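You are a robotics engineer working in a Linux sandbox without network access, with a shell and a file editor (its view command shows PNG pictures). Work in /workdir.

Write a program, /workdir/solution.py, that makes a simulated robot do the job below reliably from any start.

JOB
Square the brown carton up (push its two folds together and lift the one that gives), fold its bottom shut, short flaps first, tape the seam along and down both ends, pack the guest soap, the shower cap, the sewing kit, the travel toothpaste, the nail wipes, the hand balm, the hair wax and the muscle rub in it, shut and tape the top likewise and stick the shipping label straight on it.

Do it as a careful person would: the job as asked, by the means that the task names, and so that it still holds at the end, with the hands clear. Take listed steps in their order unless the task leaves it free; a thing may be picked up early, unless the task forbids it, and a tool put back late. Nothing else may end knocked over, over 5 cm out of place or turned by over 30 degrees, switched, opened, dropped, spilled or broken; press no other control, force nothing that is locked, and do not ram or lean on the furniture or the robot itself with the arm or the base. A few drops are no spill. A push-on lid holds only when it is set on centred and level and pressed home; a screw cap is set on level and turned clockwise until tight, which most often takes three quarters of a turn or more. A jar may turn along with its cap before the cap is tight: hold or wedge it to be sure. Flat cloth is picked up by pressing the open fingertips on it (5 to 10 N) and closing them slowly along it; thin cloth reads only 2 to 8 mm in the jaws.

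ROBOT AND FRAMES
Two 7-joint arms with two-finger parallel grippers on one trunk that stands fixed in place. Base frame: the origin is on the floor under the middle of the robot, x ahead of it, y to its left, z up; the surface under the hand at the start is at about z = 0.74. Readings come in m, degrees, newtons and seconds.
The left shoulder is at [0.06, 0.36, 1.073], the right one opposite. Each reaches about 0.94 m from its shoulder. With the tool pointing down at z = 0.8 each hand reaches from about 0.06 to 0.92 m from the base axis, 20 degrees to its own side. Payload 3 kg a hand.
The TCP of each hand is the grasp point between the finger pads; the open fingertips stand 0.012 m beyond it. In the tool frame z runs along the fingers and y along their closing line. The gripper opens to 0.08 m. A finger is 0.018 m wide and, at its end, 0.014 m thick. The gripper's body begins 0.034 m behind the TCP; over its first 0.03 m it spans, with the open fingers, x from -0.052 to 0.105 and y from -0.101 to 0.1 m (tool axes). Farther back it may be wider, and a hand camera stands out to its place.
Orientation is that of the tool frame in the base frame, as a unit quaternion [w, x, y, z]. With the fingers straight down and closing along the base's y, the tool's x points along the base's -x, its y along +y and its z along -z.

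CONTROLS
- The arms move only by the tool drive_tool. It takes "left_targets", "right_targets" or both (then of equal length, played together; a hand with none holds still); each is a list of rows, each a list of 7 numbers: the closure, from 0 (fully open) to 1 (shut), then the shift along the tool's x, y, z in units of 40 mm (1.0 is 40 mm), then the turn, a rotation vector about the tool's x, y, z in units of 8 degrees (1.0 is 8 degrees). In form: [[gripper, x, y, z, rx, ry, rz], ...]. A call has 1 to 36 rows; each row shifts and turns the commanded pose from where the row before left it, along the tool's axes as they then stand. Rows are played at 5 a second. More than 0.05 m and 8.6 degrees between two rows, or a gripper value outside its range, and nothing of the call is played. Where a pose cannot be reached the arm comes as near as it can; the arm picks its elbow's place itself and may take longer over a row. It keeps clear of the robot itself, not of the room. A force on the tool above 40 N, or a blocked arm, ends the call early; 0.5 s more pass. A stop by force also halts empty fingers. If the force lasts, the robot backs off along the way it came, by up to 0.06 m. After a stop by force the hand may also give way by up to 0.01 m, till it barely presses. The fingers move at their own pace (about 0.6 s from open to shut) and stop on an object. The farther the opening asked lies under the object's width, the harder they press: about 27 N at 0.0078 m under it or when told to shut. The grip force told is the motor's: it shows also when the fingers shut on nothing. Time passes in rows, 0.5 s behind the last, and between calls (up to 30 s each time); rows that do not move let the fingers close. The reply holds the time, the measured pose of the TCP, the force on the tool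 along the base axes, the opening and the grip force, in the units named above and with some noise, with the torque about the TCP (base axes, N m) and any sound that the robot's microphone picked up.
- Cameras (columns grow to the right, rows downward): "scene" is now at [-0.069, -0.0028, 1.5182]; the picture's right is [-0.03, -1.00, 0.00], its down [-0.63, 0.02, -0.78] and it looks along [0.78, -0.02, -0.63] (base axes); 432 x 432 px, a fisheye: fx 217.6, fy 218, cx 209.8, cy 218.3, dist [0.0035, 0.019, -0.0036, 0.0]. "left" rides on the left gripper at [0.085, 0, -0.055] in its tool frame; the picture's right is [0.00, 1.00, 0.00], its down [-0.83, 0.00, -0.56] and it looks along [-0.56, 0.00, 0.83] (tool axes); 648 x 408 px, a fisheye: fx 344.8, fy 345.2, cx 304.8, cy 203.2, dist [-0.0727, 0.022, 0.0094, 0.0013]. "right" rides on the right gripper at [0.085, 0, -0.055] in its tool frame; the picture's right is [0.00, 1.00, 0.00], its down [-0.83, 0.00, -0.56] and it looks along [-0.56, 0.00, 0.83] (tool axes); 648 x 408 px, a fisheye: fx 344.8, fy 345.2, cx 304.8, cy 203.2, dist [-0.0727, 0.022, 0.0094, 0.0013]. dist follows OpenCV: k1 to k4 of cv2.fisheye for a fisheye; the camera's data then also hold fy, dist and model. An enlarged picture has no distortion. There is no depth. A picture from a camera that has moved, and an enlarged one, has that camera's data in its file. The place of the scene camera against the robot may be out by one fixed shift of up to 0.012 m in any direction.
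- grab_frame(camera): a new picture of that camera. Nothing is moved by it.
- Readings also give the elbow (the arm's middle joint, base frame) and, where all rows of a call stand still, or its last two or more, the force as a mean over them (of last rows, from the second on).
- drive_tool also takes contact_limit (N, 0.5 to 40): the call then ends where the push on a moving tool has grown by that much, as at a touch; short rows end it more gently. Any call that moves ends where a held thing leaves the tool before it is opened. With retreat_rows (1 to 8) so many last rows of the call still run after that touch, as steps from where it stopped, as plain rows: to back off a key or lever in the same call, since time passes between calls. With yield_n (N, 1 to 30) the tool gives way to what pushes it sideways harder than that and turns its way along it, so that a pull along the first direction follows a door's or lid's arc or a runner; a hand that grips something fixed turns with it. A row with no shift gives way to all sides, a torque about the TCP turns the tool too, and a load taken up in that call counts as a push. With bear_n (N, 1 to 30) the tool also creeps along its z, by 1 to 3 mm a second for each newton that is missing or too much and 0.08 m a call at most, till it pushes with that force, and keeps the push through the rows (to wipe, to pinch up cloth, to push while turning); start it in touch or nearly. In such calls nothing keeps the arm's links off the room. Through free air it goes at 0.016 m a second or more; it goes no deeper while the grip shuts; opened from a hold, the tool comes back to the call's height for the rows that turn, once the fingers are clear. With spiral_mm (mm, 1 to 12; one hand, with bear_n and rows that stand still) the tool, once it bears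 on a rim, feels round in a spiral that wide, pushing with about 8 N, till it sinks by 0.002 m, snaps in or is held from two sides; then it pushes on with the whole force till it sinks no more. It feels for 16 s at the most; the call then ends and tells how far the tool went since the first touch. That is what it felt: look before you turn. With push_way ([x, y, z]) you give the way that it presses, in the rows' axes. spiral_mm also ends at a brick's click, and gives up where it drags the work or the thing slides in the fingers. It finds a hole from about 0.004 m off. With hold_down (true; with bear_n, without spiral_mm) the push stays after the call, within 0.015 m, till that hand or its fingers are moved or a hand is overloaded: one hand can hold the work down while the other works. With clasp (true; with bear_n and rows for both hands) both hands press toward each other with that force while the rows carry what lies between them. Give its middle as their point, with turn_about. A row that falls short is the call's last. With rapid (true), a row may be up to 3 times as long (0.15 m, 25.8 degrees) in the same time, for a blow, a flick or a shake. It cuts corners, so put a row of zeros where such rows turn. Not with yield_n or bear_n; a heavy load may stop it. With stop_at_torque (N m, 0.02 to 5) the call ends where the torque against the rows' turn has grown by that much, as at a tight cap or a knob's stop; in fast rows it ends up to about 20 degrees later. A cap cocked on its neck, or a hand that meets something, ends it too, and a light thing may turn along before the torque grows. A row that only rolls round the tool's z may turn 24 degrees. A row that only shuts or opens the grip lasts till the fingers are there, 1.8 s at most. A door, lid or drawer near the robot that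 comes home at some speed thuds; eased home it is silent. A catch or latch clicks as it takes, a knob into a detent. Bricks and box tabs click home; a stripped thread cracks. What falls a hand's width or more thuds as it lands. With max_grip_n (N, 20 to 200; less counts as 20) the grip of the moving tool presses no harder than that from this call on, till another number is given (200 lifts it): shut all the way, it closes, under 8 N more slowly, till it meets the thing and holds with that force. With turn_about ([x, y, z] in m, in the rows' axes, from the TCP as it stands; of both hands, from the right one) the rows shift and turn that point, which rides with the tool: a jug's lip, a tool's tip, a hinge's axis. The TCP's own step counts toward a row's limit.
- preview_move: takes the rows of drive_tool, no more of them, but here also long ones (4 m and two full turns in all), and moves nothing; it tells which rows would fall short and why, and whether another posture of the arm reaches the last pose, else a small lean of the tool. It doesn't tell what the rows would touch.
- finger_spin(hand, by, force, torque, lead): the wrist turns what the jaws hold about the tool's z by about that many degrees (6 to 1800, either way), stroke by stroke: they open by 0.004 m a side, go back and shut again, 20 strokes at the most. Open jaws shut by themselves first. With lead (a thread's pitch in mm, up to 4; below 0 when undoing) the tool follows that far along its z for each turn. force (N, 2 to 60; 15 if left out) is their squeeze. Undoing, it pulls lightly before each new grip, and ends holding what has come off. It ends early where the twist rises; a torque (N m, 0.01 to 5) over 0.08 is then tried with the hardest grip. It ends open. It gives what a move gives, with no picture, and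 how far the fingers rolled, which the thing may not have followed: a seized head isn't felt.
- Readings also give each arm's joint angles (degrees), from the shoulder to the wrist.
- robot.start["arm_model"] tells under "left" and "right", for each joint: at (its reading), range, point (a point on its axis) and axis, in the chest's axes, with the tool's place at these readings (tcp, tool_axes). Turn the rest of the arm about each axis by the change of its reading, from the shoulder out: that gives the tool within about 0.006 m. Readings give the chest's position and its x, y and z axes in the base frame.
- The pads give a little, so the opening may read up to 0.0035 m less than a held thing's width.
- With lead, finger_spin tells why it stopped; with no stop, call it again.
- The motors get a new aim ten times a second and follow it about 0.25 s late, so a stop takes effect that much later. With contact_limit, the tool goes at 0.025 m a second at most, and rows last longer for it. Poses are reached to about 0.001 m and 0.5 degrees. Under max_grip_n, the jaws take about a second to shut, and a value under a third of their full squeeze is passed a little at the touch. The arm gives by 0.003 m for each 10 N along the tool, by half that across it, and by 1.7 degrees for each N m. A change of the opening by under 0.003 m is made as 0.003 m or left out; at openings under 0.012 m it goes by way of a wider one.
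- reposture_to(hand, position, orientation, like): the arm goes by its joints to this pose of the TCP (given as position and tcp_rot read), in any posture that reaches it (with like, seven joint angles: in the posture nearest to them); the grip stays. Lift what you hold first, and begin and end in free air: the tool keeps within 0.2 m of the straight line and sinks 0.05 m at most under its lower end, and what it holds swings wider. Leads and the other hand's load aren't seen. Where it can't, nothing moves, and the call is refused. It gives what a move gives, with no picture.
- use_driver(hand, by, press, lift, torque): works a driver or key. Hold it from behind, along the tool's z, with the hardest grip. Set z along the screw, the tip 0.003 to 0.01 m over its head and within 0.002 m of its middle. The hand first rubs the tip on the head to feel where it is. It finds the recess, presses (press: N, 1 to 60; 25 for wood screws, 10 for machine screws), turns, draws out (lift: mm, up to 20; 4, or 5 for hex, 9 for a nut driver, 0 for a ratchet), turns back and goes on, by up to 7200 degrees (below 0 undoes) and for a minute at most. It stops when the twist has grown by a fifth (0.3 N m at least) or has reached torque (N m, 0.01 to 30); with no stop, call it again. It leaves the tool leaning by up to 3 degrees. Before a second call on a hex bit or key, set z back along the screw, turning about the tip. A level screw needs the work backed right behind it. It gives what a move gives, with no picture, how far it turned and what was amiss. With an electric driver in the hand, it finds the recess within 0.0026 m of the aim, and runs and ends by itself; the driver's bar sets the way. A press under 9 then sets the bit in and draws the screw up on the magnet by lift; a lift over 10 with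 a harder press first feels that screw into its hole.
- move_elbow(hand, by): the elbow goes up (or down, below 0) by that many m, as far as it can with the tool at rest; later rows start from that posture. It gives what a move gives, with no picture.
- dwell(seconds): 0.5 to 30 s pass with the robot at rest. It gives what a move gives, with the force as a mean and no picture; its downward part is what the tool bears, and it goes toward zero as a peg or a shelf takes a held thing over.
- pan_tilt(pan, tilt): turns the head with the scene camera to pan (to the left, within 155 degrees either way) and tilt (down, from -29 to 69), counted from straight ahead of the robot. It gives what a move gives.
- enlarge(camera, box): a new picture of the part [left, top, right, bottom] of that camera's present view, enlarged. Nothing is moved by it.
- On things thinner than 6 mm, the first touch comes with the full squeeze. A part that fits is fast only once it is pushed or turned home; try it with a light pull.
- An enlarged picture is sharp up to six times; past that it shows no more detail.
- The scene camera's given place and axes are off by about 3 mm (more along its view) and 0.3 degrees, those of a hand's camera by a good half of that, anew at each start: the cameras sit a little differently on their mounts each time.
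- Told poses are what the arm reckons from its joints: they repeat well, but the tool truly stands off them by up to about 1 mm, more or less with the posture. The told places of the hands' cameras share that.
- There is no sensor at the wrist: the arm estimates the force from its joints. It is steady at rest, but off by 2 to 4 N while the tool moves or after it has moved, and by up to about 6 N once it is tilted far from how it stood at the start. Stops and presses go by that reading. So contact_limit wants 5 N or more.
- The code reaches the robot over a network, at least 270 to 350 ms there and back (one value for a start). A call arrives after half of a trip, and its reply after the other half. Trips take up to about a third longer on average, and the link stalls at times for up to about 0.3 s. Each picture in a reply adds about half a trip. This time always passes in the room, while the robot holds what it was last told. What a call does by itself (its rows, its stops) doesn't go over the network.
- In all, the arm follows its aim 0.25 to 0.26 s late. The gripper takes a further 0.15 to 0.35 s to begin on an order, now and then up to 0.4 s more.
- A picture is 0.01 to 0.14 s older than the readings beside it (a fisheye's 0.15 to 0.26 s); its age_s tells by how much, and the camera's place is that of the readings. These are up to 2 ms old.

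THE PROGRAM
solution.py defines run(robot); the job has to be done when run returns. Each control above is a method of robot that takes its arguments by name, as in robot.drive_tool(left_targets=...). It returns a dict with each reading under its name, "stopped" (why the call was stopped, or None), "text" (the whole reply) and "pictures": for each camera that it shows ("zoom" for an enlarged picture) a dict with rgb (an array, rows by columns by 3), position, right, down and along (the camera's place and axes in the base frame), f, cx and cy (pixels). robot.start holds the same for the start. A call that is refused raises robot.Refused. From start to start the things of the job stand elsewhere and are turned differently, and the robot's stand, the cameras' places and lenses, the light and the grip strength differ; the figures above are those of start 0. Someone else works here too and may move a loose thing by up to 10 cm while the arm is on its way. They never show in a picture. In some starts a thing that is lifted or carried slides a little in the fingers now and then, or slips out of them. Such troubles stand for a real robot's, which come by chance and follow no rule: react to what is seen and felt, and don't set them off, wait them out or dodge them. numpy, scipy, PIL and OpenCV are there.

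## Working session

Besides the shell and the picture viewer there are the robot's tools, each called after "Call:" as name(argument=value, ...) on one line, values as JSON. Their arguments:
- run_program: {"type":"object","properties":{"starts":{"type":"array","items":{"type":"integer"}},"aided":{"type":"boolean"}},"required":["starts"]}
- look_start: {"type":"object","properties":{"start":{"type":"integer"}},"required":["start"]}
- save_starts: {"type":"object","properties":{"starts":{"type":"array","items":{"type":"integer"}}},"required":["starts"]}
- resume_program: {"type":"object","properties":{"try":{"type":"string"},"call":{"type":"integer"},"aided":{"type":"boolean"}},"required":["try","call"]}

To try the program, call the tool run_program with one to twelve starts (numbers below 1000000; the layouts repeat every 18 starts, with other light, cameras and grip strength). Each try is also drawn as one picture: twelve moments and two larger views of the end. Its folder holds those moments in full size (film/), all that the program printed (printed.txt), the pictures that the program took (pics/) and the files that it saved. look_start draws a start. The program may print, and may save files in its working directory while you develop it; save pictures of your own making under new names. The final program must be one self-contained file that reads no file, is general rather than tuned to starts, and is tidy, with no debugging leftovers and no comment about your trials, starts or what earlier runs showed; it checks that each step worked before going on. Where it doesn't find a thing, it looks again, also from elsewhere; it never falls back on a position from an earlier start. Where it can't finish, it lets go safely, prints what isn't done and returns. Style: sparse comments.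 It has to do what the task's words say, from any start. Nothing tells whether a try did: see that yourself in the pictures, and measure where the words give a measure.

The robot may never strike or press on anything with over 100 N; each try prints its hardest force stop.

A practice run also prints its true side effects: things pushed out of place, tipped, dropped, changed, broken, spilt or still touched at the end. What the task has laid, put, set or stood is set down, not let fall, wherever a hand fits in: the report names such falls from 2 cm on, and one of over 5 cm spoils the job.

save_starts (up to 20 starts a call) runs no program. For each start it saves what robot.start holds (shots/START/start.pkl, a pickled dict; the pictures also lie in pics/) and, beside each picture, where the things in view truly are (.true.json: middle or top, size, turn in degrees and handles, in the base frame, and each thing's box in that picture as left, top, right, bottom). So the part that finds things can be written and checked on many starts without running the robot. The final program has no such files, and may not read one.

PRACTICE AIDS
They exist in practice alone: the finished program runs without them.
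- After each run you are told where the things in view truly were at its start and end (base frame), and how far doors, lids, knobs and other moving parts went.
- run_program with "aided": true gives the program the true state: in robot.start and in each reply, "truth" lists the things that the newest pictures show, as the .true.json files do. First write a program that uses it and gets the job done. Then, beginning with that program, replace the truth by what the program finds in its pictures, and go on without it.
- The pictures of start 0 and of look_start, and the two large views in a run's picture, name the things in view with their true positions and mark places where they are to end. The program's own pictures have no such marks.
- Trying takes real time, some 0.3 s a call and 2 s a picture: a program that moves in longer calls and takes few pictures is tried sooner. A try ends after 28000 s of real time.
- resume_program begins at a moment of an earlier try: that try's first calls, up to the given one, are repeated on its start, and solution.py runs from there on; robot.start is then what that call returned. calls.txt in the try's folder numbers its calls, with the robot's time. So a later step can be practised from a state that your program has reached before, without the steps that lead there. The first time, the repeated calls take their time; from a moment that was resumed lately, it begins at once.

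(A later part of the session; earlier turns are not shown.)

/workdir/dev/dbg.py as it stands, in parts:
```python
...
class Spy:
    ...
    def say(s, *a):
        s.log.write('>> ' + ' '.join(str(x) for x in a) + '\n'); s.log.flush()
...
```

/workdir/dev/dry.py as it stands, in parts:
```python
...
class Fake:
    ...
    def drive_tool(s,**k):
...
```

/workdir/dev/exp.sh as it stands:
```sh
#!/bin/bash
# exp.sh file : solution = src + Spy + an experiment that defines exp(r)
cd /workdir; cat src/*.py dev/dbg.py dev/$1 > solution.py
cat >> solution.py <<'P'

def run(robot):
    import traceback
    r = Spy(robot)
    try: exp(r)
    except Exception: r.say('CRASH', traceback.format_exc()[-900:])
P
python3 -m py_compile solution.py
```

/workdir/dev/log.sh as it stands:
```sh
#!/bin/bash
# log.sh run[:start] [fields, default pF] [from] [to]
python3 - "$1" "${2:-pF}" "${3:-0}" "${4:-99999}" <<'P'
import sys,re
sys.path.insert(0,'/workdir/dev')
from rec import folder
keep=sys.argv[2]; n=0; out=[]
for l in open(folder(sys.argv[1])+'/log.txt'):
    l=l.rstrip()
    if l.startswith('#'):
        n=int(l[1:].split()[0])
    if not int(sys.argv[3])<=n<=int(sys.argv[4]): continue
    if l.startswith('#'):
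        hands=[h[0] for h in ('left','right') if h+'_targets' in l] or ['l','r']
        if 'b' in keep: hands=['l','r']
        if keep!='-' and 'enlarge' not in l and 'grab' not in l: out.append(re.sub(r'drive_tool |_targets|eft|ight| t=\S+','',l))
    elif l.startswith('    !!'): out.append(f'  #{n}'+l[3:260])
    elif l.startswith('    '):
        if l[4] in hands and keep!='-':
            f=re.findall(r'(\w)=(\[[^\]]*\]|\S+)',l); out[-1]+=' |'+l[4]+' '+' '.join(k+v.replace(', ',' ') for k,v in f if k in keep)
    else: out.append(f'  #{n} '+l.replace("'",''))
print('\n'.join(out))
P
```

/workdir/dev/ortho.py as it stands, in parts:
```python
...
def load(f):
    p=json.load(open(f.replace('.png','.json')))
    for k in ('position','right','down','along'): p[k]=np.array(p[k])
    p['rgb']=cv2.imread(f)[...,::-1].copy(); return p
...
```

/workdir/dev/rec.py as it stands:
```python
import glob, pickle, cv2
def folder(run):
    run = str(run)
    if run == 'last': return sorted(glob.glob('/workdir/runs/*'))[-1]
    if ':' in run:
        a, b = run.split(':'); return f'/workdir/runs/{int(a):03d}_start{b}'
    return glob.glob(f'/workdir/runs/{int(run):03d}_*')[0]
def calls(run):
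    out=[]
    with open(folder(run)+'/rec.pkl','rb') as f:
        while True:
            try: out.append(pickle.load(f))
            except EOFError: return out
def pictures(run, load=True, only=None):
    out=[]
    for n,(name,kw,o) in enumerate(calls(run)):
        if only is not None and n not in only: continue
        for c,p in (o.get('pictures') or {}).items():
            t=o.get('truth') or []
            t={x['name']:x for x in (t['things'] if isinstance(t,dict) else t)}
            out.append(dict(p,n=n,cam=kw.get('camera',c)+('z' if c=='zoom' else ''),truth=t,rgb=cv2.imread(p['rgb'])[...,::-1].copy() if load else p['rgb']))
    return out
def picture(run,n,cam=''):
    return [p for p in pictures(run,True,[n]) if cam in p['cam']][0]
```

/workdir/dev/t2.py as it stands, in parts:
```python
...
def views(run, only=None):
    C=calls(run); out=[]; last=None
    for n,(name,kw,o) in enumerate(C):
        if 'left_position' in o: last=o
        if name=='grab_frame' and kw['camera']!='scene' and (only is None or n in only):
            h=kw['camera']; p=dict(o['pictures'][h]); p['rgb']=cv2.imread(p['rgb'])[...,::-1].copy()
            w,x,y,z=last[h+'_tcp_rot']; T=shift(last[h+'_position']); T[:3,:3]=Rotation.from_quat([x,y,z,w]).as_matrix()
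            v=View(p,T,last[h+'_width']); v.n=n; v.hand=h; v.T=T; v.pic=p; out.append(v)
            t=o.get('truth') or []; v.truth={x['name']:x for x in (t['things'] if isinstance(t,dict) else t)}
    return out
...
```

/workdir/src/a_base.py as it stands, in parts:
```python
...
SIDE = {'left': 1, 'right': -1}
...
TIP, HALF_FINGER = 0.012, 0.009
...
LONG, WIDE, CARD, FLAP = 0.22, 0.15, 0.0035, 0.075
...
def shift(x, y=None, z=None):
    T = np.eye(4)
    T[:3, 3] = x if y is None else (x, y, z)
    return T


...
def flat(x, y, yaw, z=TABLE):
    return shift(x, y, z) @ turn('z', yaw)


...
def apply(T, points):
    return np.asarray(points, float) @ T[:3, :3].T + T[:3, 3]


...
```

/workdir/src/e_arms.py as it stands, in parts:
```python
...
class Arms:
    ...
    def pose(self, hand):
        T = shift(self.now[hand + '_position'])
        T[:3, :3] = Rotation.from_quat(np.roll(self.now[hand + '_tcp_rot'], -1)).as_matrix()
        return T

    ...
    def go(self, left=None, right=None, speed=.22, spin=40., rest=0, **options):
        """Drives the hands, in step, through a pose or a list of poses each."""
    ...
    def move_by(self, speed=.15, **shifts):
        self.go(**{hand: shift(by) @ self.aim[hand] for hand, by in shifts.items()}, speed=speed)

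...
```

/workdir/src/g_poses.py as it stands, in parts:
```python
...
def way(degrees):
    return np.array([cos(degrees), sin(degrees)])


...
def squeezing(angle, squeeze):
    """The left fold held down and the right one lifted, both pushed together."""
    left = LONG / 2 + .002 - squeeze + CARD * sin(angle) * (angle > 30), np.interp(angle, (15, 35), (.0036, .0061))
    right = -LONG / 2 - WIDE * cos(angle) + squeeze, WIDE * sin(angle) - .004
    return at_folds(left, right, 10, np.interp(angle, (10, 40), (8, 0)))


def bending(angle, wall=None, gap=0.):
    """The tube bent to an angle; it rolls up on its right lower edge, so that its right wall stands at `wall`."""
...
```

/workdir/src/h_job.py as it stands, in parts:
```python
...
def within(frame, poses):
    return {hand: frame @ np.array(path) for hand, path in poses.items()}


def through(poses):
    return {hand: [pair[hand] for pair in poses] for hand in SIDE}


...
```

View /tmp/a.png

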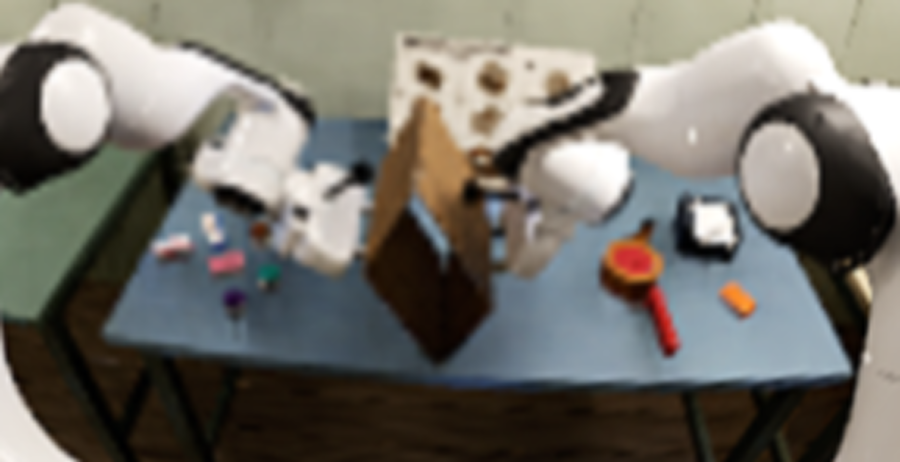

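```bash
cd /workdir/dev; cat > x10.py <<'EOF'
def exp(r):
    a=Arms(r); a.opening.update(left=.06,right=.06)
    T=flat(.6456,.0344,.9)
    def look(tag,angle):
        r.grab_frame(camera='scene'); f=r.fresh
        c=f.get('brown carton'); w=f.get('brown carton left wall') or f.get('brown carton right wall'); b=f.get('brown carton back wall')
        tips={h:apply(a.pose(h),(HALF_FINGER,0,TIP))[1:].round(3) for h in SIDE}
        r.say(tag,'car',c and (c['centre'],c['yaw'],c['tilt']),'wall',w and (w['name'][13],w['centre'][1:],w['now']),'back',b and (b['centre'][1:],b['now']),tips,a.now['left_force'][1:],a.now['right_force'][1:])
    look(35,35)
    A=np.linspace(35,137,21)
    for i in range(1,21,2):
        a.go(**within(T, through([bending(x) for x in A[i:i+2]])), speed=.06, rest=1); look(round(A[i+1]),A[i+1])
    for p in [(130,),(120,),(110,90),(100,90),(90,82)]:
        a.go(**within(T, through([bending(*p)])), speed=.06, rest=1); look(p,0)
    a.move_by(left=(0, .03, .015), right=(0, -.03, .015)); look('end',0)
EOF
./exp.sh x10.py
```

```text
(no output)
```

Call:
resume_program(try="078_start49", call=77, aided=true)

```text
start 49: the program ran to its end; ended at 204 s after 33 calls; force stops 0; side effects: none; picture: runs/079_start49/film.png
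truly, at the start (base frame, m): brown carton middle [0.672, -0.016, 0.742], turned -73.0 degrees; guest soap middle [0.849, 0.225, 0.753], turned 156.0 degrees; brown carton inside top [0.629, -0.029, 0.818], turned -73.0 degrees; shower cap middle [0.693, 0.197, 0.752], turned 118.0 degrees; sewing kit middle [0.907, -0.118, 0.751], turned 102.0 degrees; travel toothpaste middle [0.842, 0.075, 0.753], turned 1.0 degrees; nail wipes middle [0.945, 0.362, 0.755], turned -87.0 degrees; hand balm middle [0.609, 0.327, 0.758], turned -157.0 degrees; hair wax middle [0.786, 0.331, 0.758], turned 55.0 degrees; muscle rub middle [0.589, 0.177, 0.758], turned 53.0 degrees; shipping label middle [0.835, -0.528, 0.815], turned -102.0 degrees; brown carton back bottom flap middle [0.629, -0.185, 0.751], turned to 0.0 degrees (shut 90.0, open 0.0); brown carton back wall middle [0.714, -0.16, 0.751], turned to 178.0 degrees (shut 90.0, open 0.0); brown carton back top flap middle [0.8, -0.134, 0.751], turned to 0.0 degrees (shut 90.0, open 0.0); brown carton front bottom flap middle [0.587, -0.041, 0.742], turned to 0.0 degrees (shut 90.0, open 0.0); brown carton left bottom flap middle [0.58, -0.007, 0.748], turned to 0.0 degrees (shut 90.0, open 0.0)
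truly, at the end (base frame, m): brown carton middle [0.645, 0.038, 0.838], turned -89.0 degrees; guest soap middle [0.849, 0.225, 0.753], turned 156.0 degrees; brown carton inside top [0.601, -0.029, 0.876], turned -89.0 degrees; shower cap middle [0.702, 0.371, 0.752], turned 120.0 degrees; sewing kit middle [0.688, -0.552, 0.751], turned 30.0 degrees; travel toothpaste middle [0.789, 0.425, 0.753], turned 30.0 degrees; nail wipes middle [0.725, 0.487, 0.755], turned -60.0 degrees; hand balm middle [0.609, 0.327, 0.758], turned -157.0 degrees; hair wax middle [0.786, 0.331, 0.758], turned 55.0 degrees; muscle rub middle [0.676, 0.286, 0.758], turned 68.0 degrees; shipping label middle [0.835, -0.528, 0.815], turned -102.0 degrees; brown carton back wall middle [0.647, -0.115, 0.84], turned to 120.0 degrees (shut 90.0, open 0.0); brown carton back top flap middle [0.735, -0.114, 0.84], turned to 0.0 degrees (shut 90.0, open 0.0); brown carton back bottom flap middle [0.558, -0.116, 0.84], turned to 0.0 degrees (shut 90.0, open 0.0); brown carton front bottom flap middle [0.556, 0.037, 0.838], turned to 0.1 degrees (shut 90.0, open 0.0); brown carton front top flap middle [0.734, 0.039, 0.838], turned to 0.0 degrees (shut 90.0, open 0.0)
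truly, parts that move: brown carton back bottom flap turns from 90 (shut) to 0 (open) degrees: 0 at the start, 0 to 0 on the way, 0 at the end; brown carton back wall turns from 90 (shut) to 0 (open) degrees: 178 at the start, 53.4 to 178 on the way, 120 at the end; brown carton back top flap turns from 90 (shut) to 0 (open) degrees: 0 at the start, 0 to 0 on the way, 0 at the end; brown carton front bottom flap turns from 90 (shut) to 0 (open) degrees: 0 at the start, 0 to 0.2 on the way, 0.1 at the end; brown carton left bottom flap turns from 90 (shut) to 0 (open) degrees: 0 at the start, 0 to 0 on the way, 0 at the end; brown carton left wall turns from 90 (shut) to 0 (open) degrees: 2 at the start, 2 to 126.6 on the way, 60 at the end; brown carton left top flap turns from 90 (shut) to 0 (open) degrees: 0 at the start, 0 to 0 on the way, 0 at the end; brown carton front top flap turns from 90 (shut) to 0 (open) degrees: 0 at the start, 0 to 0 on the way, 0 at the end
```

```bash
cd /workdir/dev; grep '>>' ../runs/079_start49/log.txt | sed 's/array//g' | cut -c1-260
```

```text
>> 35 car ([0.644, 0.038, 0.747], -89.0, 2) wall ('l', [0.087, 0.797], 36.2) back ([-0.087, 0.834], 143.8) {'left': ([0.148, 0.745]), 'right': ([-0.198,  0.822])} [2.9, -0.5] [-4.1, -0.1]
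>> 45 car ([0.644, 0.03, 0.753], -89.0, 6) wall ('l', [0.086, 0.82], 49.2) back ([-0.08, 0.86], 130.8) {'left': ([0.138, 0.759]), 'right': ([-0.191,  0.84 ])} [10.0, -0.7] [-6.0, 4.0]
>> 55 car ([0.645, 0.027, 0.761], -89.0, 10) wall ('l', [0.087, 0.841], 59.9) back ([-0.071, 0.879], 120.1) {'left': ([0.133, 0.774]), 'right': ([-0.181,  0.851])} [6.2, -0.8] [-4.0, 1.9]
>> 66 car ([0.644, 0.022, 0.773], -89.0, 17) wall ('l', [0.084, 0.867], 70.0) back ([-0.068, 0.897], 110.0) {'left': ([0.125, 0.798]), 'right': ([-0.176,  0.857])} [4.5, 0.0] [-2.4, 1.5]
>> 76 car ([0.644, 0.017, 0.784], -89.0, 22) wall ('l', [0.079, 0.891], 79.7) back ([-0.065, 0.914], 100.3) {'left': ([0.116, 0.819]), 'right': ([-0.169,  0.863])} [2.5, -2.7] [-1.0, -0.2]
>> 86 car ([0.644, 0.011, 0.795], -89.0, 28) wall ('l', [0.072, 0.914], 88.5) back ([-0.064, 0.929], 91.5) {'left': ([0.106, 0.84 ]), 'right': ([-0.163,  0.87 ])} [1.5, -0.2] [-1.1, 0.2]
>> 96 car ([0.645, 0.01, 0.804], -89.0, 33) wall ('l', [0.071, 0.934], 98.2) back ([-0.055, 0.943], 81.8) {'left': ([0.099, 0.858]), 'right': ([-0.149,  0.875])} [2.1, 0.2] [-1.1, -0.2]
>> 106 car ([0.644, 0.011, 0.812], -89.0, 37) wall ('l', [0.074, 0.951], 107.3) back ([-0.042, 0.955], 72.7) {'left': ([0.095, 0.873]), 'right': ([-0.13 ,  0.881])} [2.3, 0.9] [-0.1, -1.1]
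>> 117 car ([0.645, 0.047, 0.843], -89.0, 47) wall ('l', [0.082, 0.988], 103.7) back ([-0.037, 0.972], 76.3) {'left': ([0.09 , 0.887]), 'right': ([-0.113,  0.885])} [2.5, 0.2] [0.2, -0.8]
>> 127 car ([0.645, 0.055, 0.859], -89.0, 55) wall ('l', [0.076, 1.013], 110.8) back ([-0.032, 0.984], 69.2) {'left': ([0.085, 0.898]), 'right': ([-0.094,  0.887])} [2.3, -0.1] [-1.5, -0.9]
>> 137 car ([0.645, 0.041, 0.849], -89.0, 60) wall ('l', [0.067, 1.015], 126.6) back ([-0.021, 0.989], 53.4) {'left': ([0.078, 0.909]), 'right': ([-0.076,  0.888])} [2.7, -0.4] [-0.2, -1.2]
>> (130,) car ([0.644, 0.052, 0.853], -90.0, 59) wall ('l', [0.068, 1.013], 116.6) back ([-0.032, 0.982], 63.4) {'left': ([0.083, 0.902]), 'right': ([-0.089,  0.888])} [2.8, -1.3] [-0.9, -0.2]
>> (120,) car ([0.645, 0.038, 0.838], -89.0, 61) wall ('l', [0.015, 0.937], 60.5) back ([-0.116, 0.84], 119.5) {'left': ([0.088, 0.891]), 'right': ([-0.107,  0.886])} [2.1, 1.5] [-0.2, -0.2]
>> (110, 90) car ([0.645, 0.038, 0.838], -89.0, 60) wall ('l', [0.017, 0.936], 60.0) back ([-0.115, 0.84], 120.0) {'left': ([0.119, 0.83 ]), 'right': ([-0.091,  0.888])} [2.5, 2.4] [0.7, -1.0]
>> (100, 90) car ([0.645, 0.038, 0.838], -89.0, 60) wall ('l', [0.017, 0.936], 60.0) back ([-0.115, 0.84], 120.0) {'left': ([0.126, 0.792]), 'right': ([-0.093,  0.888])} [1.6, 1.6] [0.4, -1.5]
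>> (90, 82) car ([0.645, 0.038, 0.838], -89.0, 60) wall None back ([-0.115, 0.84], 120.0) {'left': ([0.122, 0.786]), 'right': ([-0.117,  0.886])} [0.8, 1.7] [1.5, -0.5]
>> end car ([0.645, 0.038, 0.838], -89.0, 60) wall None back ([-0.115, 0.84], 120.0) {'left': ([0.153, 0.8  ]), 'right': ([-0.146,  0.901])} [2.6, -0.3] [1.4, -0.3]
```

Call:
resume_program(try="078_start66", call=76, aided=true)

```text
start 66: the program ran to its end; ended at 194 s after 33 calls; force stops 0; side effects: none; picture: runs/080_start66/film.png
truly, at the start (base frame, m): brown carton middle [0.64, -0.073, 0.742], turned -94.0 degrees; guest soap middle [0.648, 0.216, 0.753], turned -2.0 degrees; brown carton inside top [0.596, -0.07, 0.818], turned -94.0 degrees; shower cap middle [0.897, 0.128, 0.752], turned 154.0 degrees; sewing kit middle [0.893, -0.097, 0.751], turned 88.0 degrees; travel toothpaste middle [0.648, 0.115, 0.753], turned 86.0 degrees; nail wipes middle [0.753, 0.323, 0.755], turned 68.0 degrees; hand balm middle [0.582, 0.327, 0.758], turned 46.0 degrees; hair wax middle [0.722, 0.121, 0.758], turned 116.0 degrees; muscle rub middle [0.577, 0.146, 0.758], turned 149.0 degrees; shipping label middle [0.904, -0.571, 0.815], turned -95.0 degrees; brown carton back wall middle [0.63, -0.223, 0.751], turned to 178.0 degrees (shut 90.0, open 0.0); brown carton back top flap middle [0.719, -0.229, 0.751], turned to 0.0 degrees (shut 90.0, open 0.0); brown carton back bottom flap middle [0.542, -0.217, 0.751], turned to 0.0 degrees (shut 90.0, open 0.0); red tape gun middle [0.698, -0.406, 0.769], turned 5.0 degrees; brown carton front top flap middle [0.729, -0.079, 0.742], turned to 0.0 degrees (shut 90.0, open 0.0)
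truly, at the end (base frame, m): brown carton middle [0.648, 0.021, 0.742], turned -89.0 degrees; guest soap middle [0.652, 0.387, 0.753], turned 0.0 degrees; brown carton inside top [0.603, 0.02, 0.818], turned -89.0 degrees; shower cap middle [0.897, 0.128, 0.752], turned 154.0 degrees; sewing kit middle [0.775, -0.638, 0.751], turned 60.0 degrees; travel toothpaste middle [0.788, 0.21, 0.753], turned 90.0 degrees; nail wipes middle [0.753, 0.323, 0.755], turned 68.0 degrees; hand balm middle [0.582, 0.327, 0.758], turned 46.0 degrees; hair wax middle [0.838, 0.299, 0.758], turned 117.0 degrees; muscle rub middle [0.651, 0.3, 0.758], turned 179.0 degrees; shipping label middle [0.904, -0.571, 0.815], turned -95.0 degrees; brown carton left wall middle [0.645, 0.124, 0.818], turned to 83.3 degrees (shut 90.0, open 0.0); brown carton left top flap middle [0.73, 0.126, 0.818], turned to 0.0 degrees (shut 90.0, open 0.0); brown carton left bottom flap middle [0.56, 0.122, 0.818], turned to 0.0 degrees (shut 90.0, open 0.0); brown carton right wall middle [0.65, -0.1, 0.818], turned to 83.3 degrees (shut 90.0, open 0.0); brown carton right bottom flap middle [0.565, -0.102, 0.818], turned to 0.0 degrees (shut 90.0, open 0.0)
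truly, parts that move: brown carton back wall turns from 90 (shut) to 0 (open) degrees: 178 at the start, 45 to 178 on the way, 96.7 at the end; brown carton back top flap turns from 90 (shut) to 0 (open) degrees: 0 at the start, 0 to 0 on the way, 0 at the end; brown carton back bottom flap turns from 90 (shut) to 0 (open) degrees: 0 at the start, 0 to 0 on the way, 0 at the end; brown carton front top flap turns from 90 (shut) to 0 (open) degrees: 0 at the start, 0 to 0 on the way, 0 at the end; brown carton left wall turns from 90 (shut) to 0 (open) degrees: 2 at the start, 2 to 135 on the way, 83.3 at the end; brown carton left top flap turns from 90 (shut) to 0 (open) degrees: 0 at the start, 0 to 0 on the way, 0 at the end; brown carton left bottom flap turns from 90 (shut) to 0 (open) degrees: 0 at the start, 0 to 0 on the way, 0 at the end; brown carton front bottom flap turns from 90 (shut) to 0 (open) degrees: 0 at the start, 0 to 0.2 on the way, 0.2 at the end
```

```bash
cd /workdir/dev; grep '>>' ../runs/080_start66/log.txt | sed 's/array//g' | cut -c1-260; cat > t16.py <<'EOF'
# side view of the stepped bend
from t2 import *
import re as _re
out=[]
for run in sys.argv[1:]:
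    C=calls(run); last=None; tiles=[]
    for k,kw,o in C:
        if 'left_position' in o: last=o
        if k=='grab_frame':
            t=o['truth']; t={x['name']:x for x in (t['things'] if isinstance(t,dict) else t)}
            c,b=t.get('brown carton'),t.get('brown carton back wall')
            im=np.full((260,300,3),255,np.uint8); px=lambda p:(int(150-p[0]*650),int(250-(p[1]-.74)*650))
            cv2.line(im,(0,250),(300,250),(0,0,0))
            if c and b:
                d=way(c['tilt'])*(LONG/2+CARD/2); f,g=np.array(c['centre'][1:]),np.array(b['centre'][1:])
                cv2.polylines(im,[np.int32([px(f-d),px(f+d),px(g+d),px(g-d)])],True,(30,90,150),2)
                cv2.putText(im,f"{180-b['now']:.0f}",(5,20),0,.6,(0,0,0))
            for h in SIDE:
                w,x,y,z=last[h+'_tcp_rot']; T=shift(last[h+'_position']); T[:3,:3]=Rotation.from_quat([x,y,z,w]).as_matrix()
                for P in ([(.009,0,.012),(-.009,0,.012),(-.009,0,-.034),(.009,0,-.034)],[(.02,0,-.034),(-.02,0,-.034),(-.03,0,-.1),(.03,0,-.1)],[(.073,0,-.045),(.107,0,-.045),(.107,0,-.08),(.073,0,-.08)]):
                    cv2.polylines(im,[np.int32([px(p[1:]) for p in apply(T,P)])],True,(200,0,0),1)
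            tiles.append(im)
    tiles=tiles[:18]; tiles+=[tiles[0]*0+255]*(-len(tiles)%6)
    out+= [np.hstack(tiles[i:i+6]) for i in range(0,min(len(tiles),12 if len(sys.argv)>2 else 18),6)]
cv2.imwrite('/tmp/a.png',np.vstack(out))
EOF
python t16.py 079:49 080:66
```

```text
>> 35 car ([0.648, 0.038, 0.742], -90.0, 0) wall ('l', [0.087, 0.789], 34.8) back ([-0.086, 0.831], 145.2) {'left': ([0.149, 0.745]), 'right': ([-0.198,  0.822])} [5.3, -2.2] [-6.6, 2.0]
>> 45 car ([0.649, 0.028, 0.749], -89.0, 4) wall ('l', [0.084, 0.812], 47.5) back ([-0.081, 0.856], 132.6) {'left': ([0.138, 0.759]), 'right': ([-0.193,  0.84 ])} [11.2, -2.6] [-11.9, 6.8]
>> 55 car ([0.649, 0.024, 0.757], -89.0, 8) wall ('l', [0.086, 0.834], 58.9) back ([-0.072, 0.877], 121.1) {'left': ([0.134, 0.774]), 'right': ([-0.183,  0.851])} [9.5, -2.5] [-7.6, 4.9]
>> 66 car ([0.649, 0.019, 0.769], -89.0, 14) wall ('l', [0.083, 0.861], 69.0) back None {'left': ([0.126, 0.798]), 'right': ([-0.178,  0.858])} [7.9, -2.7] [-6.2, 3.5]
>> 76 car ([0.649, 0.013, 0.78], -90.0, 20) wall ('l', [0.079, 0.885], 79.3) back None {'left': ([0.117, 0.819]), 'right': ([-0.171,  0.864])} [6.2, -3.5] [-4.8, 2.1]
>> 86 car ([0.649, 0.007, 0.791], -90.0, 27) wall ('l', [0.072, 0.909], 89.7) back None {'left': ([0.105, 0.841]), 'right': ([-0.163,  0.869])} [4.8, -2.5] [-3.2, 0.6]
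>> 96 car ([0.649, 0.004, 0.799], -90.0, 32) wall ('l', [0.071, 0.929], 99.5) back None {'left': ([0.098, 0.857]), 'right': ([-0.149,  0.874])} [3.2, -2.6] [-3.1, 0.2]
>> 106 car ([0.649, 0.006, 0.807], -90.0, 36) wall ('l', [0.073, 0.945], 108.6) back None {'left': ([0.095, 0.872]), 'right': ([-0.131,  0.879])} [1.5, -4.7] [-2.6, -0.8]
>> 117 car ([0.65, 0.007, 0.813], -89.0, 41) wall ('l', [0.074, 0.96], 118.0) back None {'left': ([0.089, 0.886]), 'right': ([-0.113,  0.883])} [2.9, -3.6] [-2.7, -0.9]
>> 127 car ([0.65, 0.007, 0.819], -89.0, 45) wall ('l', [0.074, 0.973], 127.4) back None {'left': ([0.084, 0.898]), 'right': ([-0.095,  0.886])} [2.5, -3.5] [-2.7, 0.3]
>> 137 car ([0.651, 0.009, 0.825], -89.0, 50) wall ('l', [0.074, 0.985], 135.0) back ([-0.006, 0.977], 45.0) {'left': ([0.08, 0.91]), 'right': ([-0.079,  0.886])} [8.5, -3.0] [-7.7, 0.9]
>> (130,) car ([0.65, 0.007, 0.821], -89.0, 47) wall ('l', [0.075, 0.978], 130.6) back ([-0.012, 0.973], 49.4) {'left': ([0.082, 0.903]), 'right': ([-0.089,  0.886])} [2.3, -2.3] [-1.3, 1.6]
>> (120,) car ([0.65, 0.007, 0.816], -89.0, 43) wall ('l', [0.074, 0.966], 121.4) back None {'left': ([0.087, 0.891]), 'right': ([-0.107,  0.885])} [1.8, -2.2] [-0.6, 0.2]
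>> (110, 90) car ([0.649, 0.018, 0.785], -89.0, 23) wall ('l', [0.118, 0.906], 112.2) back ([0.013, 0.939], 67.8) {'left': ([0.118, 0.83 ]), 'right': ([-0.09 ,  0.887])} [1.1, -2.9] [-3.3, 0.7]
>> (100, 90) car ([0.65, 0.018, 0.767], -89.0, 13) wall ('l', [0.126, 0.868], 102.7) back ([0.016, 0.92], 77.3) {'left': ([0.125, 0.792]), 'right': ([-0.094,  0.886])} [0.8, -0.8] [-1.8, 0.9]
>> (90, 82) car ([0.65, 0.014, 0.763], -89.0, 11) wall ('l', [0.113, 0.861], 93.5) back ([-0.007, 0.915], 86.5) {'left': ([0.122, 0.785]), 'right': ([-0.118,  0.885])} [2.1, -2.0] [-1.3, 1.6]
>> end car ([0.648, 0.021, 0.742], -89.0, 0) wall ('l', [0.124, 0.818], 83.3) back ([0.003, 0.894], 96.7) {'left': ([0.151, 0.8  ]), 'right': ([-0.147,  0.9  ])} [0.0, -3.4] [-0.3, 0.4]
```

View /tmp/a.png

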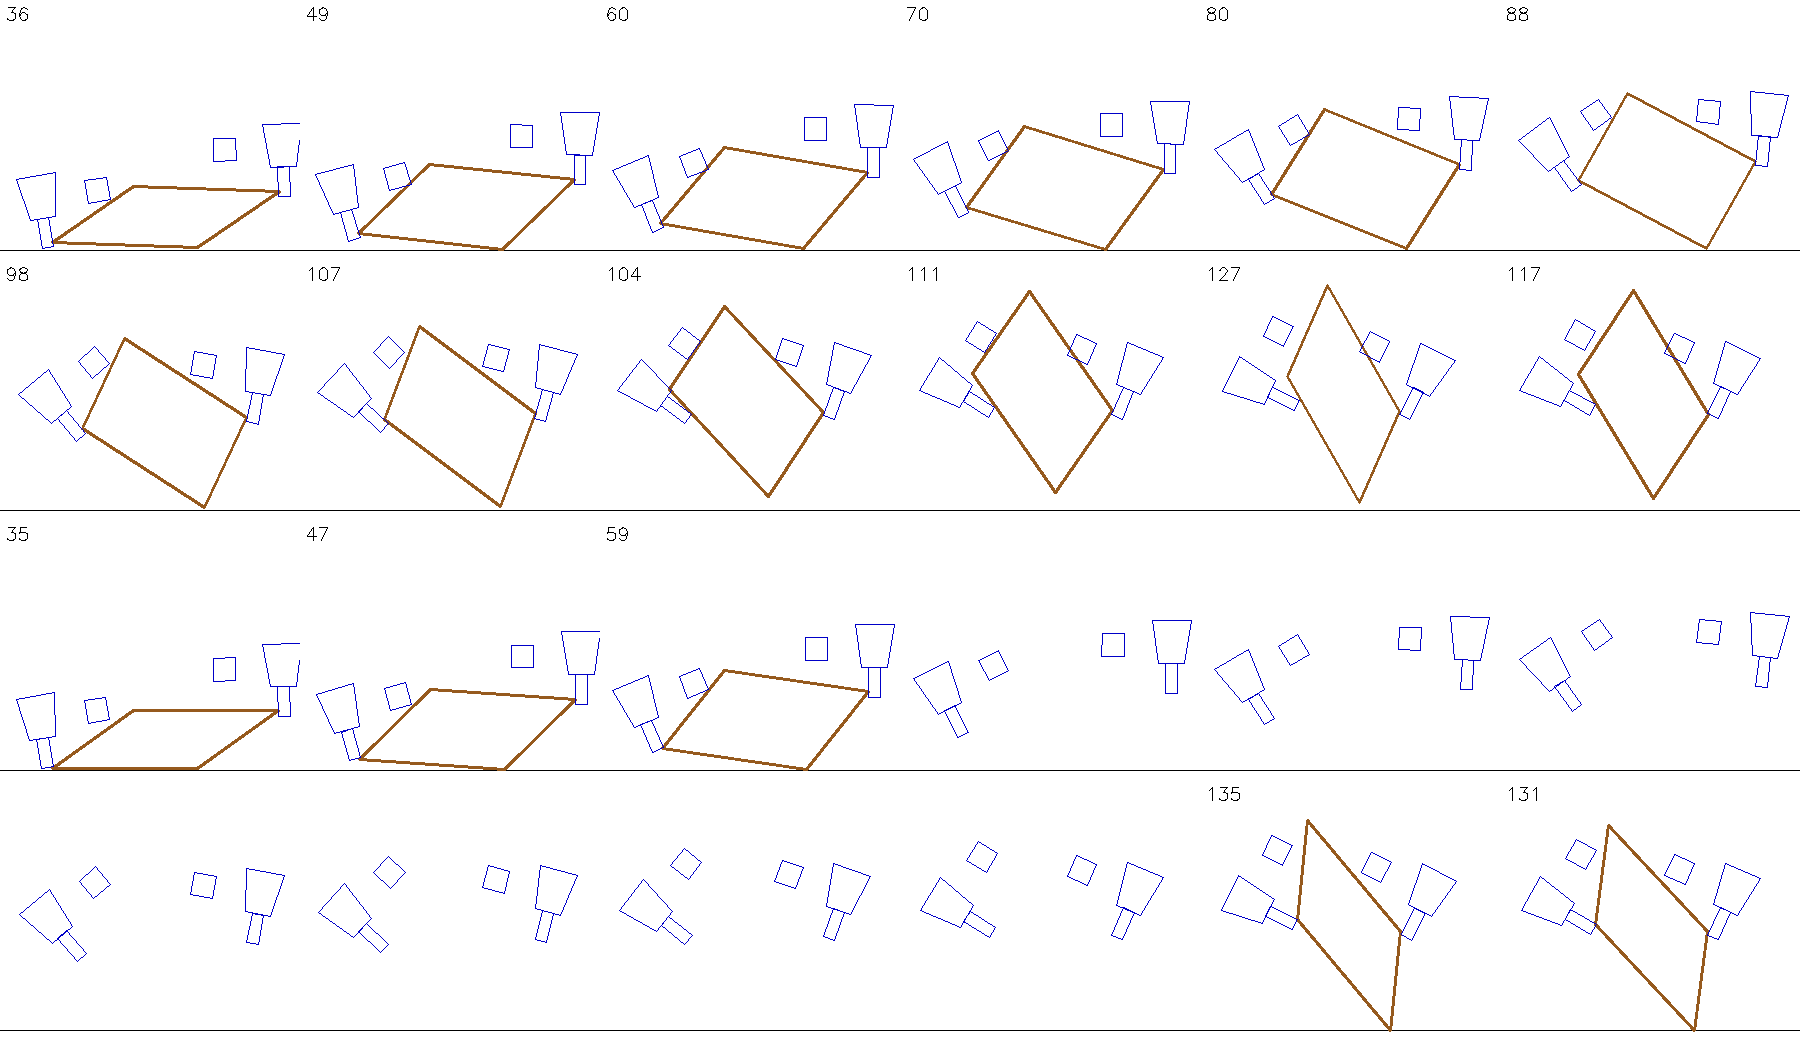

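```bash
cd /workdir/dev; cat > x11.py <<'EOF'
def exp(r):
    a=Arms(r); a.opening.update(left=.06,right=.06)
    T=flat(.6456,.0344,.9)
    def look(tag):
        r.grab_frame(camera='scene'); f=r.fresh
        c=f.get('brown carton'); w=f.get('brown carton left wall') or f.get('brown carton right wall'); b=f.get('brown carton back wall')
        tips={h:apply(a.pose(h),(HALF_FINGER,0,TIP))[1:].round(4) for h in SIDE}
        r.say(tag,'car',c and (c['centre'][1:],c['tilt'],c['foot_top_z']),'wall',w and (w['name'][13],w['centre'][1:],w['now']),'back',b and (b['centre'][1:],b['now']),*tips.values(),a.now['left_force'][1:],a.now['right_force'][1:])
    more=.0037
    for st in [(2.3,.016),(2.3, .016 + more), (6, .015 + more), (10, .013 + more), (12.5,.0134),(15, .01), (17.5,.0085),(20, .007), (25,.0055),(30, .004), (35, .003)]:
        a.go(**within(T, squeezing(*st)), speed=.03, rest=1); look(st)
    r.grab_frame(camera='left')
EOF
./exp.sh x11.py
```

```text
(no output)
```

Call:
resume_program(try="078_start49", call=75, aided=true)

```text
start 49: the program ran to its end; ended at 188 s after 23 calls; force stops 0; side effects: parcel right is still touched; parcel left is still touched; picture: runs/081_start49/film.png
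truly, at the start (base frame, m): brown carton middle [0.672, -0.016, 0.742], turned -73.0 degrees; guest soap middle [0.849, 0.225, 0.753], turned 156.0 degrees; brown carton inside top [0.629, -0.029, 0.818], turned -73.0 degrees; shower cap middle [0.693, 0.197, 0.752], turned 118.0 degrees; sewing kit middle [0.907, -0.118, 0.751], turned 102.0 degrees; travel toothpaste middle [0.842, 0.075, 0.753], turned 1.0 degrees; nail wipes middle [0.945, 0.362, 0.755], turned -87.0 degrees; hand balm middle [0.609, 0.327, 0.758], turned -157.0 degrees; hair wax middle [0.786, 0.331, 0.758], turned 55.0 degrees; muscle rub middle [0.589, 0.177, 0.758], turned 53.0 degrees; shipping label middle [0.835, -0.528, 0.815], turned -102.0 degrees; brown carton back bottom flap middle [0.629, -0.185, 0.751], turned to 0.0 degrees (shut 90.0, open 0.0); brown carton back wall middle [0.714, -0.16, 0.751], turned to 178.0 degrees (shut 90.0, open 0.0); brown carton back top flap middle [0.8, -0.134, 0.751], turned to 0.0 degrees (shut 90.0, open 0.0); brown carton front bottom flap middle [0.587, -0.041, 0.742], turned to 0.0 degrees (shut 90.0, open 0.0); brown carton left bottom flap middle [0.58, -0.007, 0.748], turned to 0.0 degrees (shut 90.0, open 0.0)
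truly, at the end (base frame, m): guest soap middle [0.849, 0.225, 0.753], turned 156.0 degrees; brown carton inside top [0.603, 0.036, 0.819], turned -90.0 degrees; shower cap middle [0.702, 0.371, 0.752], turned 120.0 degrees; sewing kit middle [0.688, -0.552, 0.751], turned 30.0 degrees; nail wipes middle [0.725, 0.487, 0.755], turned -60.0 degrees; hand balm middle [0.609, 0.327, 0.758], turned -157.0 degrees; muscle rub middle [0.676, 0.286, 0.758], turned 68.0 degrees; brown carton left wall middle [0.647, 0.086, 0.789], turned to 34.8 degrees (shut 90.0, open 0.0); brown carton left bottom flap middle [0.562, 0.086, 0.789], turned to 0.0 degrees (shut 90.0, open 0.0); brown carton left top flap middle [0.732, 0.087, 0.789], turned to 0.0 degrees (shut 90.0, open 0.0); brown carton back wall middle [0.648, -0.087, 0.831], turned to 145.2 degrees (shut 90.0, open 0.0); brown carton right bottom flap middle [0.563, -0.136, 0.784], turned to 0.1 degrees (shut 90.0, open 0.0); brown carton front bottom flap middle [0.559, 0.036, 0.743], turned to 0.1 degrees (shut 90.0, open 0.0); brown carton back top flap middle [0.737, -0.086, 0.831], turned to 0.0 degrees (shut 90.0, open 0.0); brown carton back bottom flap middle [0.559, -0.087, 0.831], turned to 0.0 degrees (shut 90.0, open 0.0); red tape gun middle [0.709, -0.359, 0.769], turned 3.0 degrees
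truly, parts that move: brown carton back bottom flap turns from 90 (shut) to 0 (open) degrees: 0 at the start, 0 to 0 on the way, 0 at the end; brown carton back wall turns from 90 (shut) to 0 (open) degrees: 178 at the start, 145.2 to 178 on the way, 145.2 at the end; brown carton back top flap turns from 90 (shut) to 0 (open) degrees: 0 at the start, 0 to 0 on the way, 0 at the end; brown carton front bottom flap turns from 90 (shut) to 0 (open) degrees: 0 at the start, 0 to 0.1 on the way, 0.1 at the end; brown carton left bottom flap turns from 90 (shut) to 0 (open) degrees: 0 at the start, 0 to 0 on the way, 0 at the end; brown carton left wall turns from 90 (shut) to 0 (open) degrees: 2 at the start, 2 to 34.8 on the way, 34.8 at the end; brown carton left top flap turns from 90 (shut) to 0 (open) degrees: 0 at the start, 0 to 0 on the way, 0 at the end; brown carton front top flap turns from 90 (shut) to 0 (open) degrees: 0 at the start, 0 to 0 on the way, 0 at the end
```

```bash
cd /workdir/dev; grep '>>' ../runs/081_start49/log.txt | sed 's/array//g' | cut -c1-260; for r in 078:49 078:51 078:68 078:66 077:63 077:46 077:47 076:42 076:44 074:37 074:38 074:39 074:41; do n=$(./log.sh $r p 0 200 | grep -m1 '== bend_open' | sed 's/ *#\([0-9]*\).*/\1/'); echo "$r $(./log.sh $r pF $((n+3)) $((n+4)) | cut -c4-250 | tr '\n' ' ')"; done
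```

```text
>> (2.3, 0.016) car ([0.036, 0.742], 0, [0.74, 0.743]) wall ('l', [0.071, 0.748], 2.0) back ([-0.114, 0.751], 178.0) [0.145  0.7442] [-0.2249  0.7426] [29.5, 4.0] [-27.5, 5.6]
>> (2.3, 0.019700000000000002) car ([0.036, 0.742], 0, [0.74, 0.743]) wall ('l', [0.071, 0.748], 2.0) back ([-0.114, 0.751], 178.0) [0.1449 0.7442] [-0.225   0.7426] [34.9, 4.5] [-34.9, 7.2]
>> (6, 0.0187) car ([0.036, 0.742], 0, [0.74, 0.743]) wall ('l', [0.071, 0.752], 4.9) back ([-0.114, 0.758], 175.1) [0.145  0.7441] [-0.2245  0.75  ] [33.1, 4.3] [-32.8, 2.0]
>> (10, 0.0167) car ([0.036, 0.742], 0, [0.74, 0.743]) wall ('l', [0.072, 0.758], 9.3) back ([-0.112, 0.77], 170.7) [0.1452 0.744 ] [-0.2231  0.7614] [29.3, 3.6] [-29.1, 2.9]
>> (12.5, 0.0134) car ([0.036, 0.742], 0, [0.74, 0.743]) wall ('l', [0.073, 0.761], 11.8) back ([-0.111, 0.776], 168.2) [0.1453 0.7441] [-0.2219  0.7678] [23.5, 2.5] [-22.8, 2.3]
>> (15, 0.01) car ([0.036, 0.742], 0, [0.74, 0.743]) wall ('l', [0.074, 0.764], 14.6) back ([-0.109, 0.783], 165.4) [0.1456 0.7439] [-0.2199  0.7749] [18.2, 3.1] [-16.7, 1.9]
>> (17.5, 0.0085) car ([0.036, 0.742], 0, [0.74, 0.743]) wall ('l', [0.074, 0.767], 16.8) back ([-0.108, 0.789], 163.3) [0.1457 0.744 ] [-0.2185  0.7806] [15.6, 1.2] [-13.5, 1.5]
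>> (20, 0.007) car ([0.036, 0.742], 0, [0.74, 0.743]) wall ('l', [0.076, 0.77], 19.5) back ([-0.106, 0.796], 160.5) [0.1459 0.7441] [-0.2165  0.7874] [14.0, 1.0] [-12.4, 2.0]
>> (25, 0.0055) car ([0.035, 0.742], 0, [0.74, 0.743]) wall ('l', [0.078, 0.777], 24.6) back ([-0.101, 0.808], 155.4) [0.146  0.7441] [-0.212   0.7999] [10.3, -1.0] [-9.8, 2.2]
>> (30, 0.004) car ([0.036, 0.742], 0, [0.74, 0.744]) wall ('l', [0.081, 0.783], 29.8) back ([-0.095, 0.82], 150.2) [0.1466 0.7447] [-0.2058  0.8117] [7.8, -1.1] [-8.0, 1.5]
>> (35, 0.003) car ([0.037, 0.743], 0, [0.74, 0.745]) wall ('l', [0.086, 0.789], 34.8) back ([-0.087, 0.831], 145.3) [0.148  0.7455] [-0.1986  0.8224] [5.0, -0.9] [-4.7, 1.3]
078:49  l=5 r=5 |l p[0.6457 0.156 0.7538] F[0.4 26.9 -0.5] |r p[0.6501 -0.2317 0.7539] F[0.4 -26.2 0.6]  l=19 r=19 |l p[0.6441 0.1584 0.7553] F[0.4 2.9 -0.5] |r p[0.6493 -0.2066 0.8341] F[-1.4 -4.1 -0.1] 
078:51  l=5 r=5 |l p[0.6439 0.1567 0.7543] F[-1.2 30.2 2.0] |r p[0.64 -0.2316 0.7554] F[-0.2 -31.7 3.5]  l=19 r=19 |l p[0.6419 0.1591 0.7552] F[-1.1 6.1 -2.8] |r p[0.6396 -0.2065 0.835] F[-0.1 -10.4 -1.5] 
078:68  l=5 r=5 |l p[0.6489 0.1572 0.7536] F[-1.7 28.6 -0.5] |r p[0.6457 -0.2308 0.7539] F[-2.4 -29.5 2.3]  l=19 r=19 |l p[0.6473 0.1596 0.7552] F[-2.3 4.0 -2.6] |r p[0.6452 -0.2062 0.8336] F[0.2 -6.2 0.3] 
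078:66  l=5 r=5 |l p[0.6458 0.1562 0.7542] F[-1.8 29.9 3.5] |r p[0.6486 -0.2316 0.7552] F[0.7 -29.7 3.6]  l=19 r=19 |l p[0.6441 0.1596 0.7551] F[-1.1 5.3 -2.2] |r p[0.6471 -0.2064 0.8343] F[0.5 -6.6 2.0] 
077:63 7 l=5 r=5 |l p[0.6729 0.159 0.7542] F[-2.9 26.9 4.4] |r p[0.672 -0.2298 0.7551] F[0.9 -30.3 4.3] 8 l=19 r=19 |l p[0.6708 0.1607 0.7551] F[-0.9 5.7 -1.2] |r p[0.6717 -0.205 0.8354] F[1.4 -7.6 -0.6] 
077:46  l=5 r=5 |l p[0.6481 0.1566 0.7537] F[-3.5 27.3 4.6] |r p[0.6483 -0.2307 0.755] F[-0.3 -28.3 2.8]  l=19 r=19 |l p[0.6457 0.1594 0.7545] F[-2.1 4.4 1.6] |r p[0.6478 -0.206 0.8337] F[-0.1 -7.1 1.6] 
077:47  l=5 r=5 |l p[0.6704 0.1778 0.7536] F[-1.8 26.6 2.0] |r p[0.6767 -0.2101 0.7539] F[1.1 -26.0 1.9]  l=19 r=19 |l p[0.6685 0.1806 0.7557] F[0.6 3.8 -1.5] |r p[0.6758 -0.1847 0.8345] F[-0.4 -4.9 -0.6] 
076:42  l=5 r=5 |l p[0.6461 0.1578 0.7543] F[-3.4 29.2 1.6] |r p[0.649 -0.2297 0.7554] F[1.2 -29.1 3.9]  l=19 r=19 |l p[0.6436 0.1609 0.755] F[1.5 4.1 -2.1] |r p[0.6477 -0.2051 0.8339] F[0.6 -5.2 0.6] 
076:44  l=5 r=5 |l p[0.6474 0.1778 0.7547] F[-3.5 29.8 3.7] |r p[0.6507 -0.2099 0.7553] F[0.8 -29.3 2.9]  l=19 r=19 |l p[0.646 0.1803 0.7552] F[0.4 6.1 -1.9] |r p[0.6499 -0.1848 0.8346] F[0.5 -5.8 2.5] 
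074:37 3 l=5 r=5 |l p[0.646 0.1559 0.7543] F[-1.9 27.2 5.4] |r p[0.6481 -0.2307 0.7565] F[0.3 -30.5 3.4] 4 l=19 r=19 |l p[0.6435 0.1586 0.7553] F[-2.1 5.6 -0.7] |r p[0.6473 -0.2063 0.8361] F[-0.2 -8.3 1.2] 
074:38  l=5 r=5 |l p[0.65 0.1547 0.7534] F[-1.0 27.3 2.0] |r p[0.6491 -0.233 0.7546] F[-0.5 -29.8 2.2]  l=19 r=19 |l p[0.6479 0.1567 0.7548] F[0.1 4.6 -1.3] |r p[0.6493 -0.208 0.8351] F[0.2 -5.9 0.9] 
074:39  l=5 r=5 |l p[0.6481 0.156 0.7532] F[-2.1 26.8 2.6] |r p[0.6496 -0.2321 0.7556] F[1.8 -28.0 2.3]  l=19 r=19 |l p[0.6461 0.1586 0.7556] F[-1.6 4.3 -1.1] |r p[0.6485 -0.2067 0.8346] F[0.5 -3.3 0.2] 
074:41  l=5 r=5 |l p[0.644 0.158 0.7543] F[-2.7 29.0 3.3] |r p[0.648 -0.2298 0.7556] F[0.9 -27.2 4.9]  l=19 r=19 |l p[0.6424 0.1603 0.7551] F[-0.3 6.7 -0.3] |r p[0.6476 -0.205 0.8348] F[-0.1 -4.0 0.9] Exception ignored on flushing sys.stdout:
BrokenPipeError: [Errno 32] Broken pipe
Exception ignored on flushing sys.stdout:
BrokenPipeError: [Errno 32] Broken pipe
Exception ignored on flushing sys.stdout:
BrokenPipeError: [Errno 32] Broken pipe
Exception ignored on flushing sys.stdout:
BrokenPipeError: [Errno 32] Broken pipe
```

```bash
cd /workdir/dev; cat > x11.py <<'EOF'
def exp(r):
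    with open('/workdir/runs/078_start49/rec.pkl','rb') as f: past=[pickle.load(f) for _ in range(79)]
    kw=past[77][1]
    def look(tag,o):
        r.grab_frame(camera='scene'); f=r.fresh
        c=f.get('brown carton') or f.get('brown carton front bottom flap'); w=f.get('brown carton left wall') or f.get('brown carton right wall'); b=f.get('brown carton back wall')
        r.say(tag,'car',c and (c['centre'][1:],c.get('tilt'),c.get('foot_top_z')),'wall',w and (w['name'][13],w['centre'][1:],w['now']),'back',b and (b['centre'][1:],b['now']),o['left_position'][1:],o['right_position'][1:],o['left_force'][1:],o['right_force'][1:])
    K=[0,8,11,14,19]
    for i,j in zip(K,K[1:]):
        look(j,r.drive_tool(**{k:v[i:j] for k,v in kw.items()}))
EOF
./exp.sh x11.py
```

```text
(no output)
```

Call:
resume_program(try="078_start49", call=76, aided=true)

```text
start 49: the program ran to its end; ended at 176 s after 8 calls; force stops 0; side effects: parcel right is still touched; parcel left is still touched; picture: runs/082_start49/film.png
truly, at the start (base frame, m): brown carton middle [0.672, -0.016, 0.742], turned -73.0 degrees; guest soap middle [0.849, 0.225, 0.753], turned 156.0 degrees; brown carton inside top [0.629, -0.029, 0.818], turned -73.0 degrees; shower cap middle [0.693, 0.197, 0.752], turned 118.0 degrees; sewing kit middle [0.907, -0.118, 0.751], turned 102.0 degrees; travel toothpaste middle [0.842, 0.075, 0.753], turned 1.0 degrees; nail wipes middle [0.945, 0.362, 0.755], turned -87.0 degrees; hand balm middle [0.609, 0.327, 0.758], turned -157.0 degrees; hair wax middle [0.786, 0.331, 0.758], turned 55.0 degrees; muscle rub middle [0.589, 0.177, 0.758], turned 53.0 degrees; shipping label middle [0.835, -0.528, 0.815], turned -102.0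 degrees; brown carton back bottom flap middle [0.629, -0.185, 0.751], turned to 0.0 degrees (shut 90.0, open 0.0); brown carton back wall middle [0.714, -0.16, 0.751], turned to 178.0 degrees (shut 90.0, open 0.0); brown carton back top flap middle [0.8, -0.134, 0.751], turned to 0.0 degrees (shut 90.0, open 0.0); brown carton front bottom flap middle [0.587, -0.041, 0.742], turned to 0.0 degrees (shut 90.0, open 0.0); brown carton left bottom flap middle [0.58, -0.007, 0.748], turned to 0.0 degrees (shut 90.0, open 0.0)
truly, at the end (base frame, m): guest soap middle [0.849, 0.225, 0.753], turned 156.0 degrees; brown carton inside top [0.6, 0.034, 0.823], turned -89.0 degrees; shower cap middle [0.702, 0.371, 0.752], turned 120.0 degrees; sewing kit middle [0.688, -0.552, 0.751], turned 30.0 degrees; hand balm middle [0.609, 0.327, 0.758], turned -157.0 degrees; muscle rub middle [0.676, 0.286, 0.758], turned 68.0 degrees; shipping label middle [0.835, -0.528, 0.815], turned -102.0 degrees; brown carton left wall middle [0.643, 0.087, 0.797], turned to 36.6 degrees (shut 90.0, open 0.0); brown carton left top flap middle [0.728, 0.088, 0.797], turned to 0.0 degrees (shut 90.0, open 0.0); brown carton left bottom flap middle [0.558, 0.085, 0.797], turned to 0.0 degrees (shut 90.0, open 0.0); brown carton back wall middle [0.647, -0.086, 0.834], turned to 143.5 degrees (shut 90.0, open 0.0); brown carton right bottom flap middle [0.563, -0.137, 0.784], turned to 0.1 degrees (shut 90.0, open 0.0); brown carton back top flap middle [0.735, -0.085, 0.834], turned to 0.0 degrees (shut 90.0, open 0.0); brown carton back bottom flap middle [0.558, -0.088, 0.834], turned to 0.0 degrees (shut 90.0, open 0.0); brown carton front bottom flap middle [0.555, 0.036, 0.747], turned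 to 0.2 degrees (shut 90.0, open 0.0); red tape gun middle [0.709, -0.359, 0.769], turned 3.0 degrees
truly, parts that move: brown carton back bottom flap turns from 90 (shut) to 0 (open) degrees: 0 at the start, 0 to 0 on the way, 0 at the end; brown carton back wall turns from 90 (shut) to 0 (open) degrees: 178 at the start, 143.5 to 178 on the way, 143.5 at the end; brown carton back top flap turns from 90 (shut) to 0 (open) degrees: 0 at the start, 0 to 0 on the way, 0 at the end; brown carton front bottom flap turns from 90 (shut) to 0 (open) degrees: 0 at the start, 0 to 0.2 on the way, 0.2 at the end; brown carton left bottom flap turns from 90 (shut) to 0 (open) degrees: 0 at the start, 0 to 0 on the way, 0 at the end; brown carton left wall turns from 90 (shut) to 0 (open) degrees: 2 at the start, 2 to 36.6 on the way, 36.6 at the end; brown carton left top flap turns from 90 (shut) to 0 (open) degrees: 0 at the start, 0 to 0 on the way, 0 at the end; brown carton right bottom flap turns from 90 (shut) to 0 (open) degrees: 0.1 at the start, 0.1 to 0.1 on the way, 0.1 at the end
```

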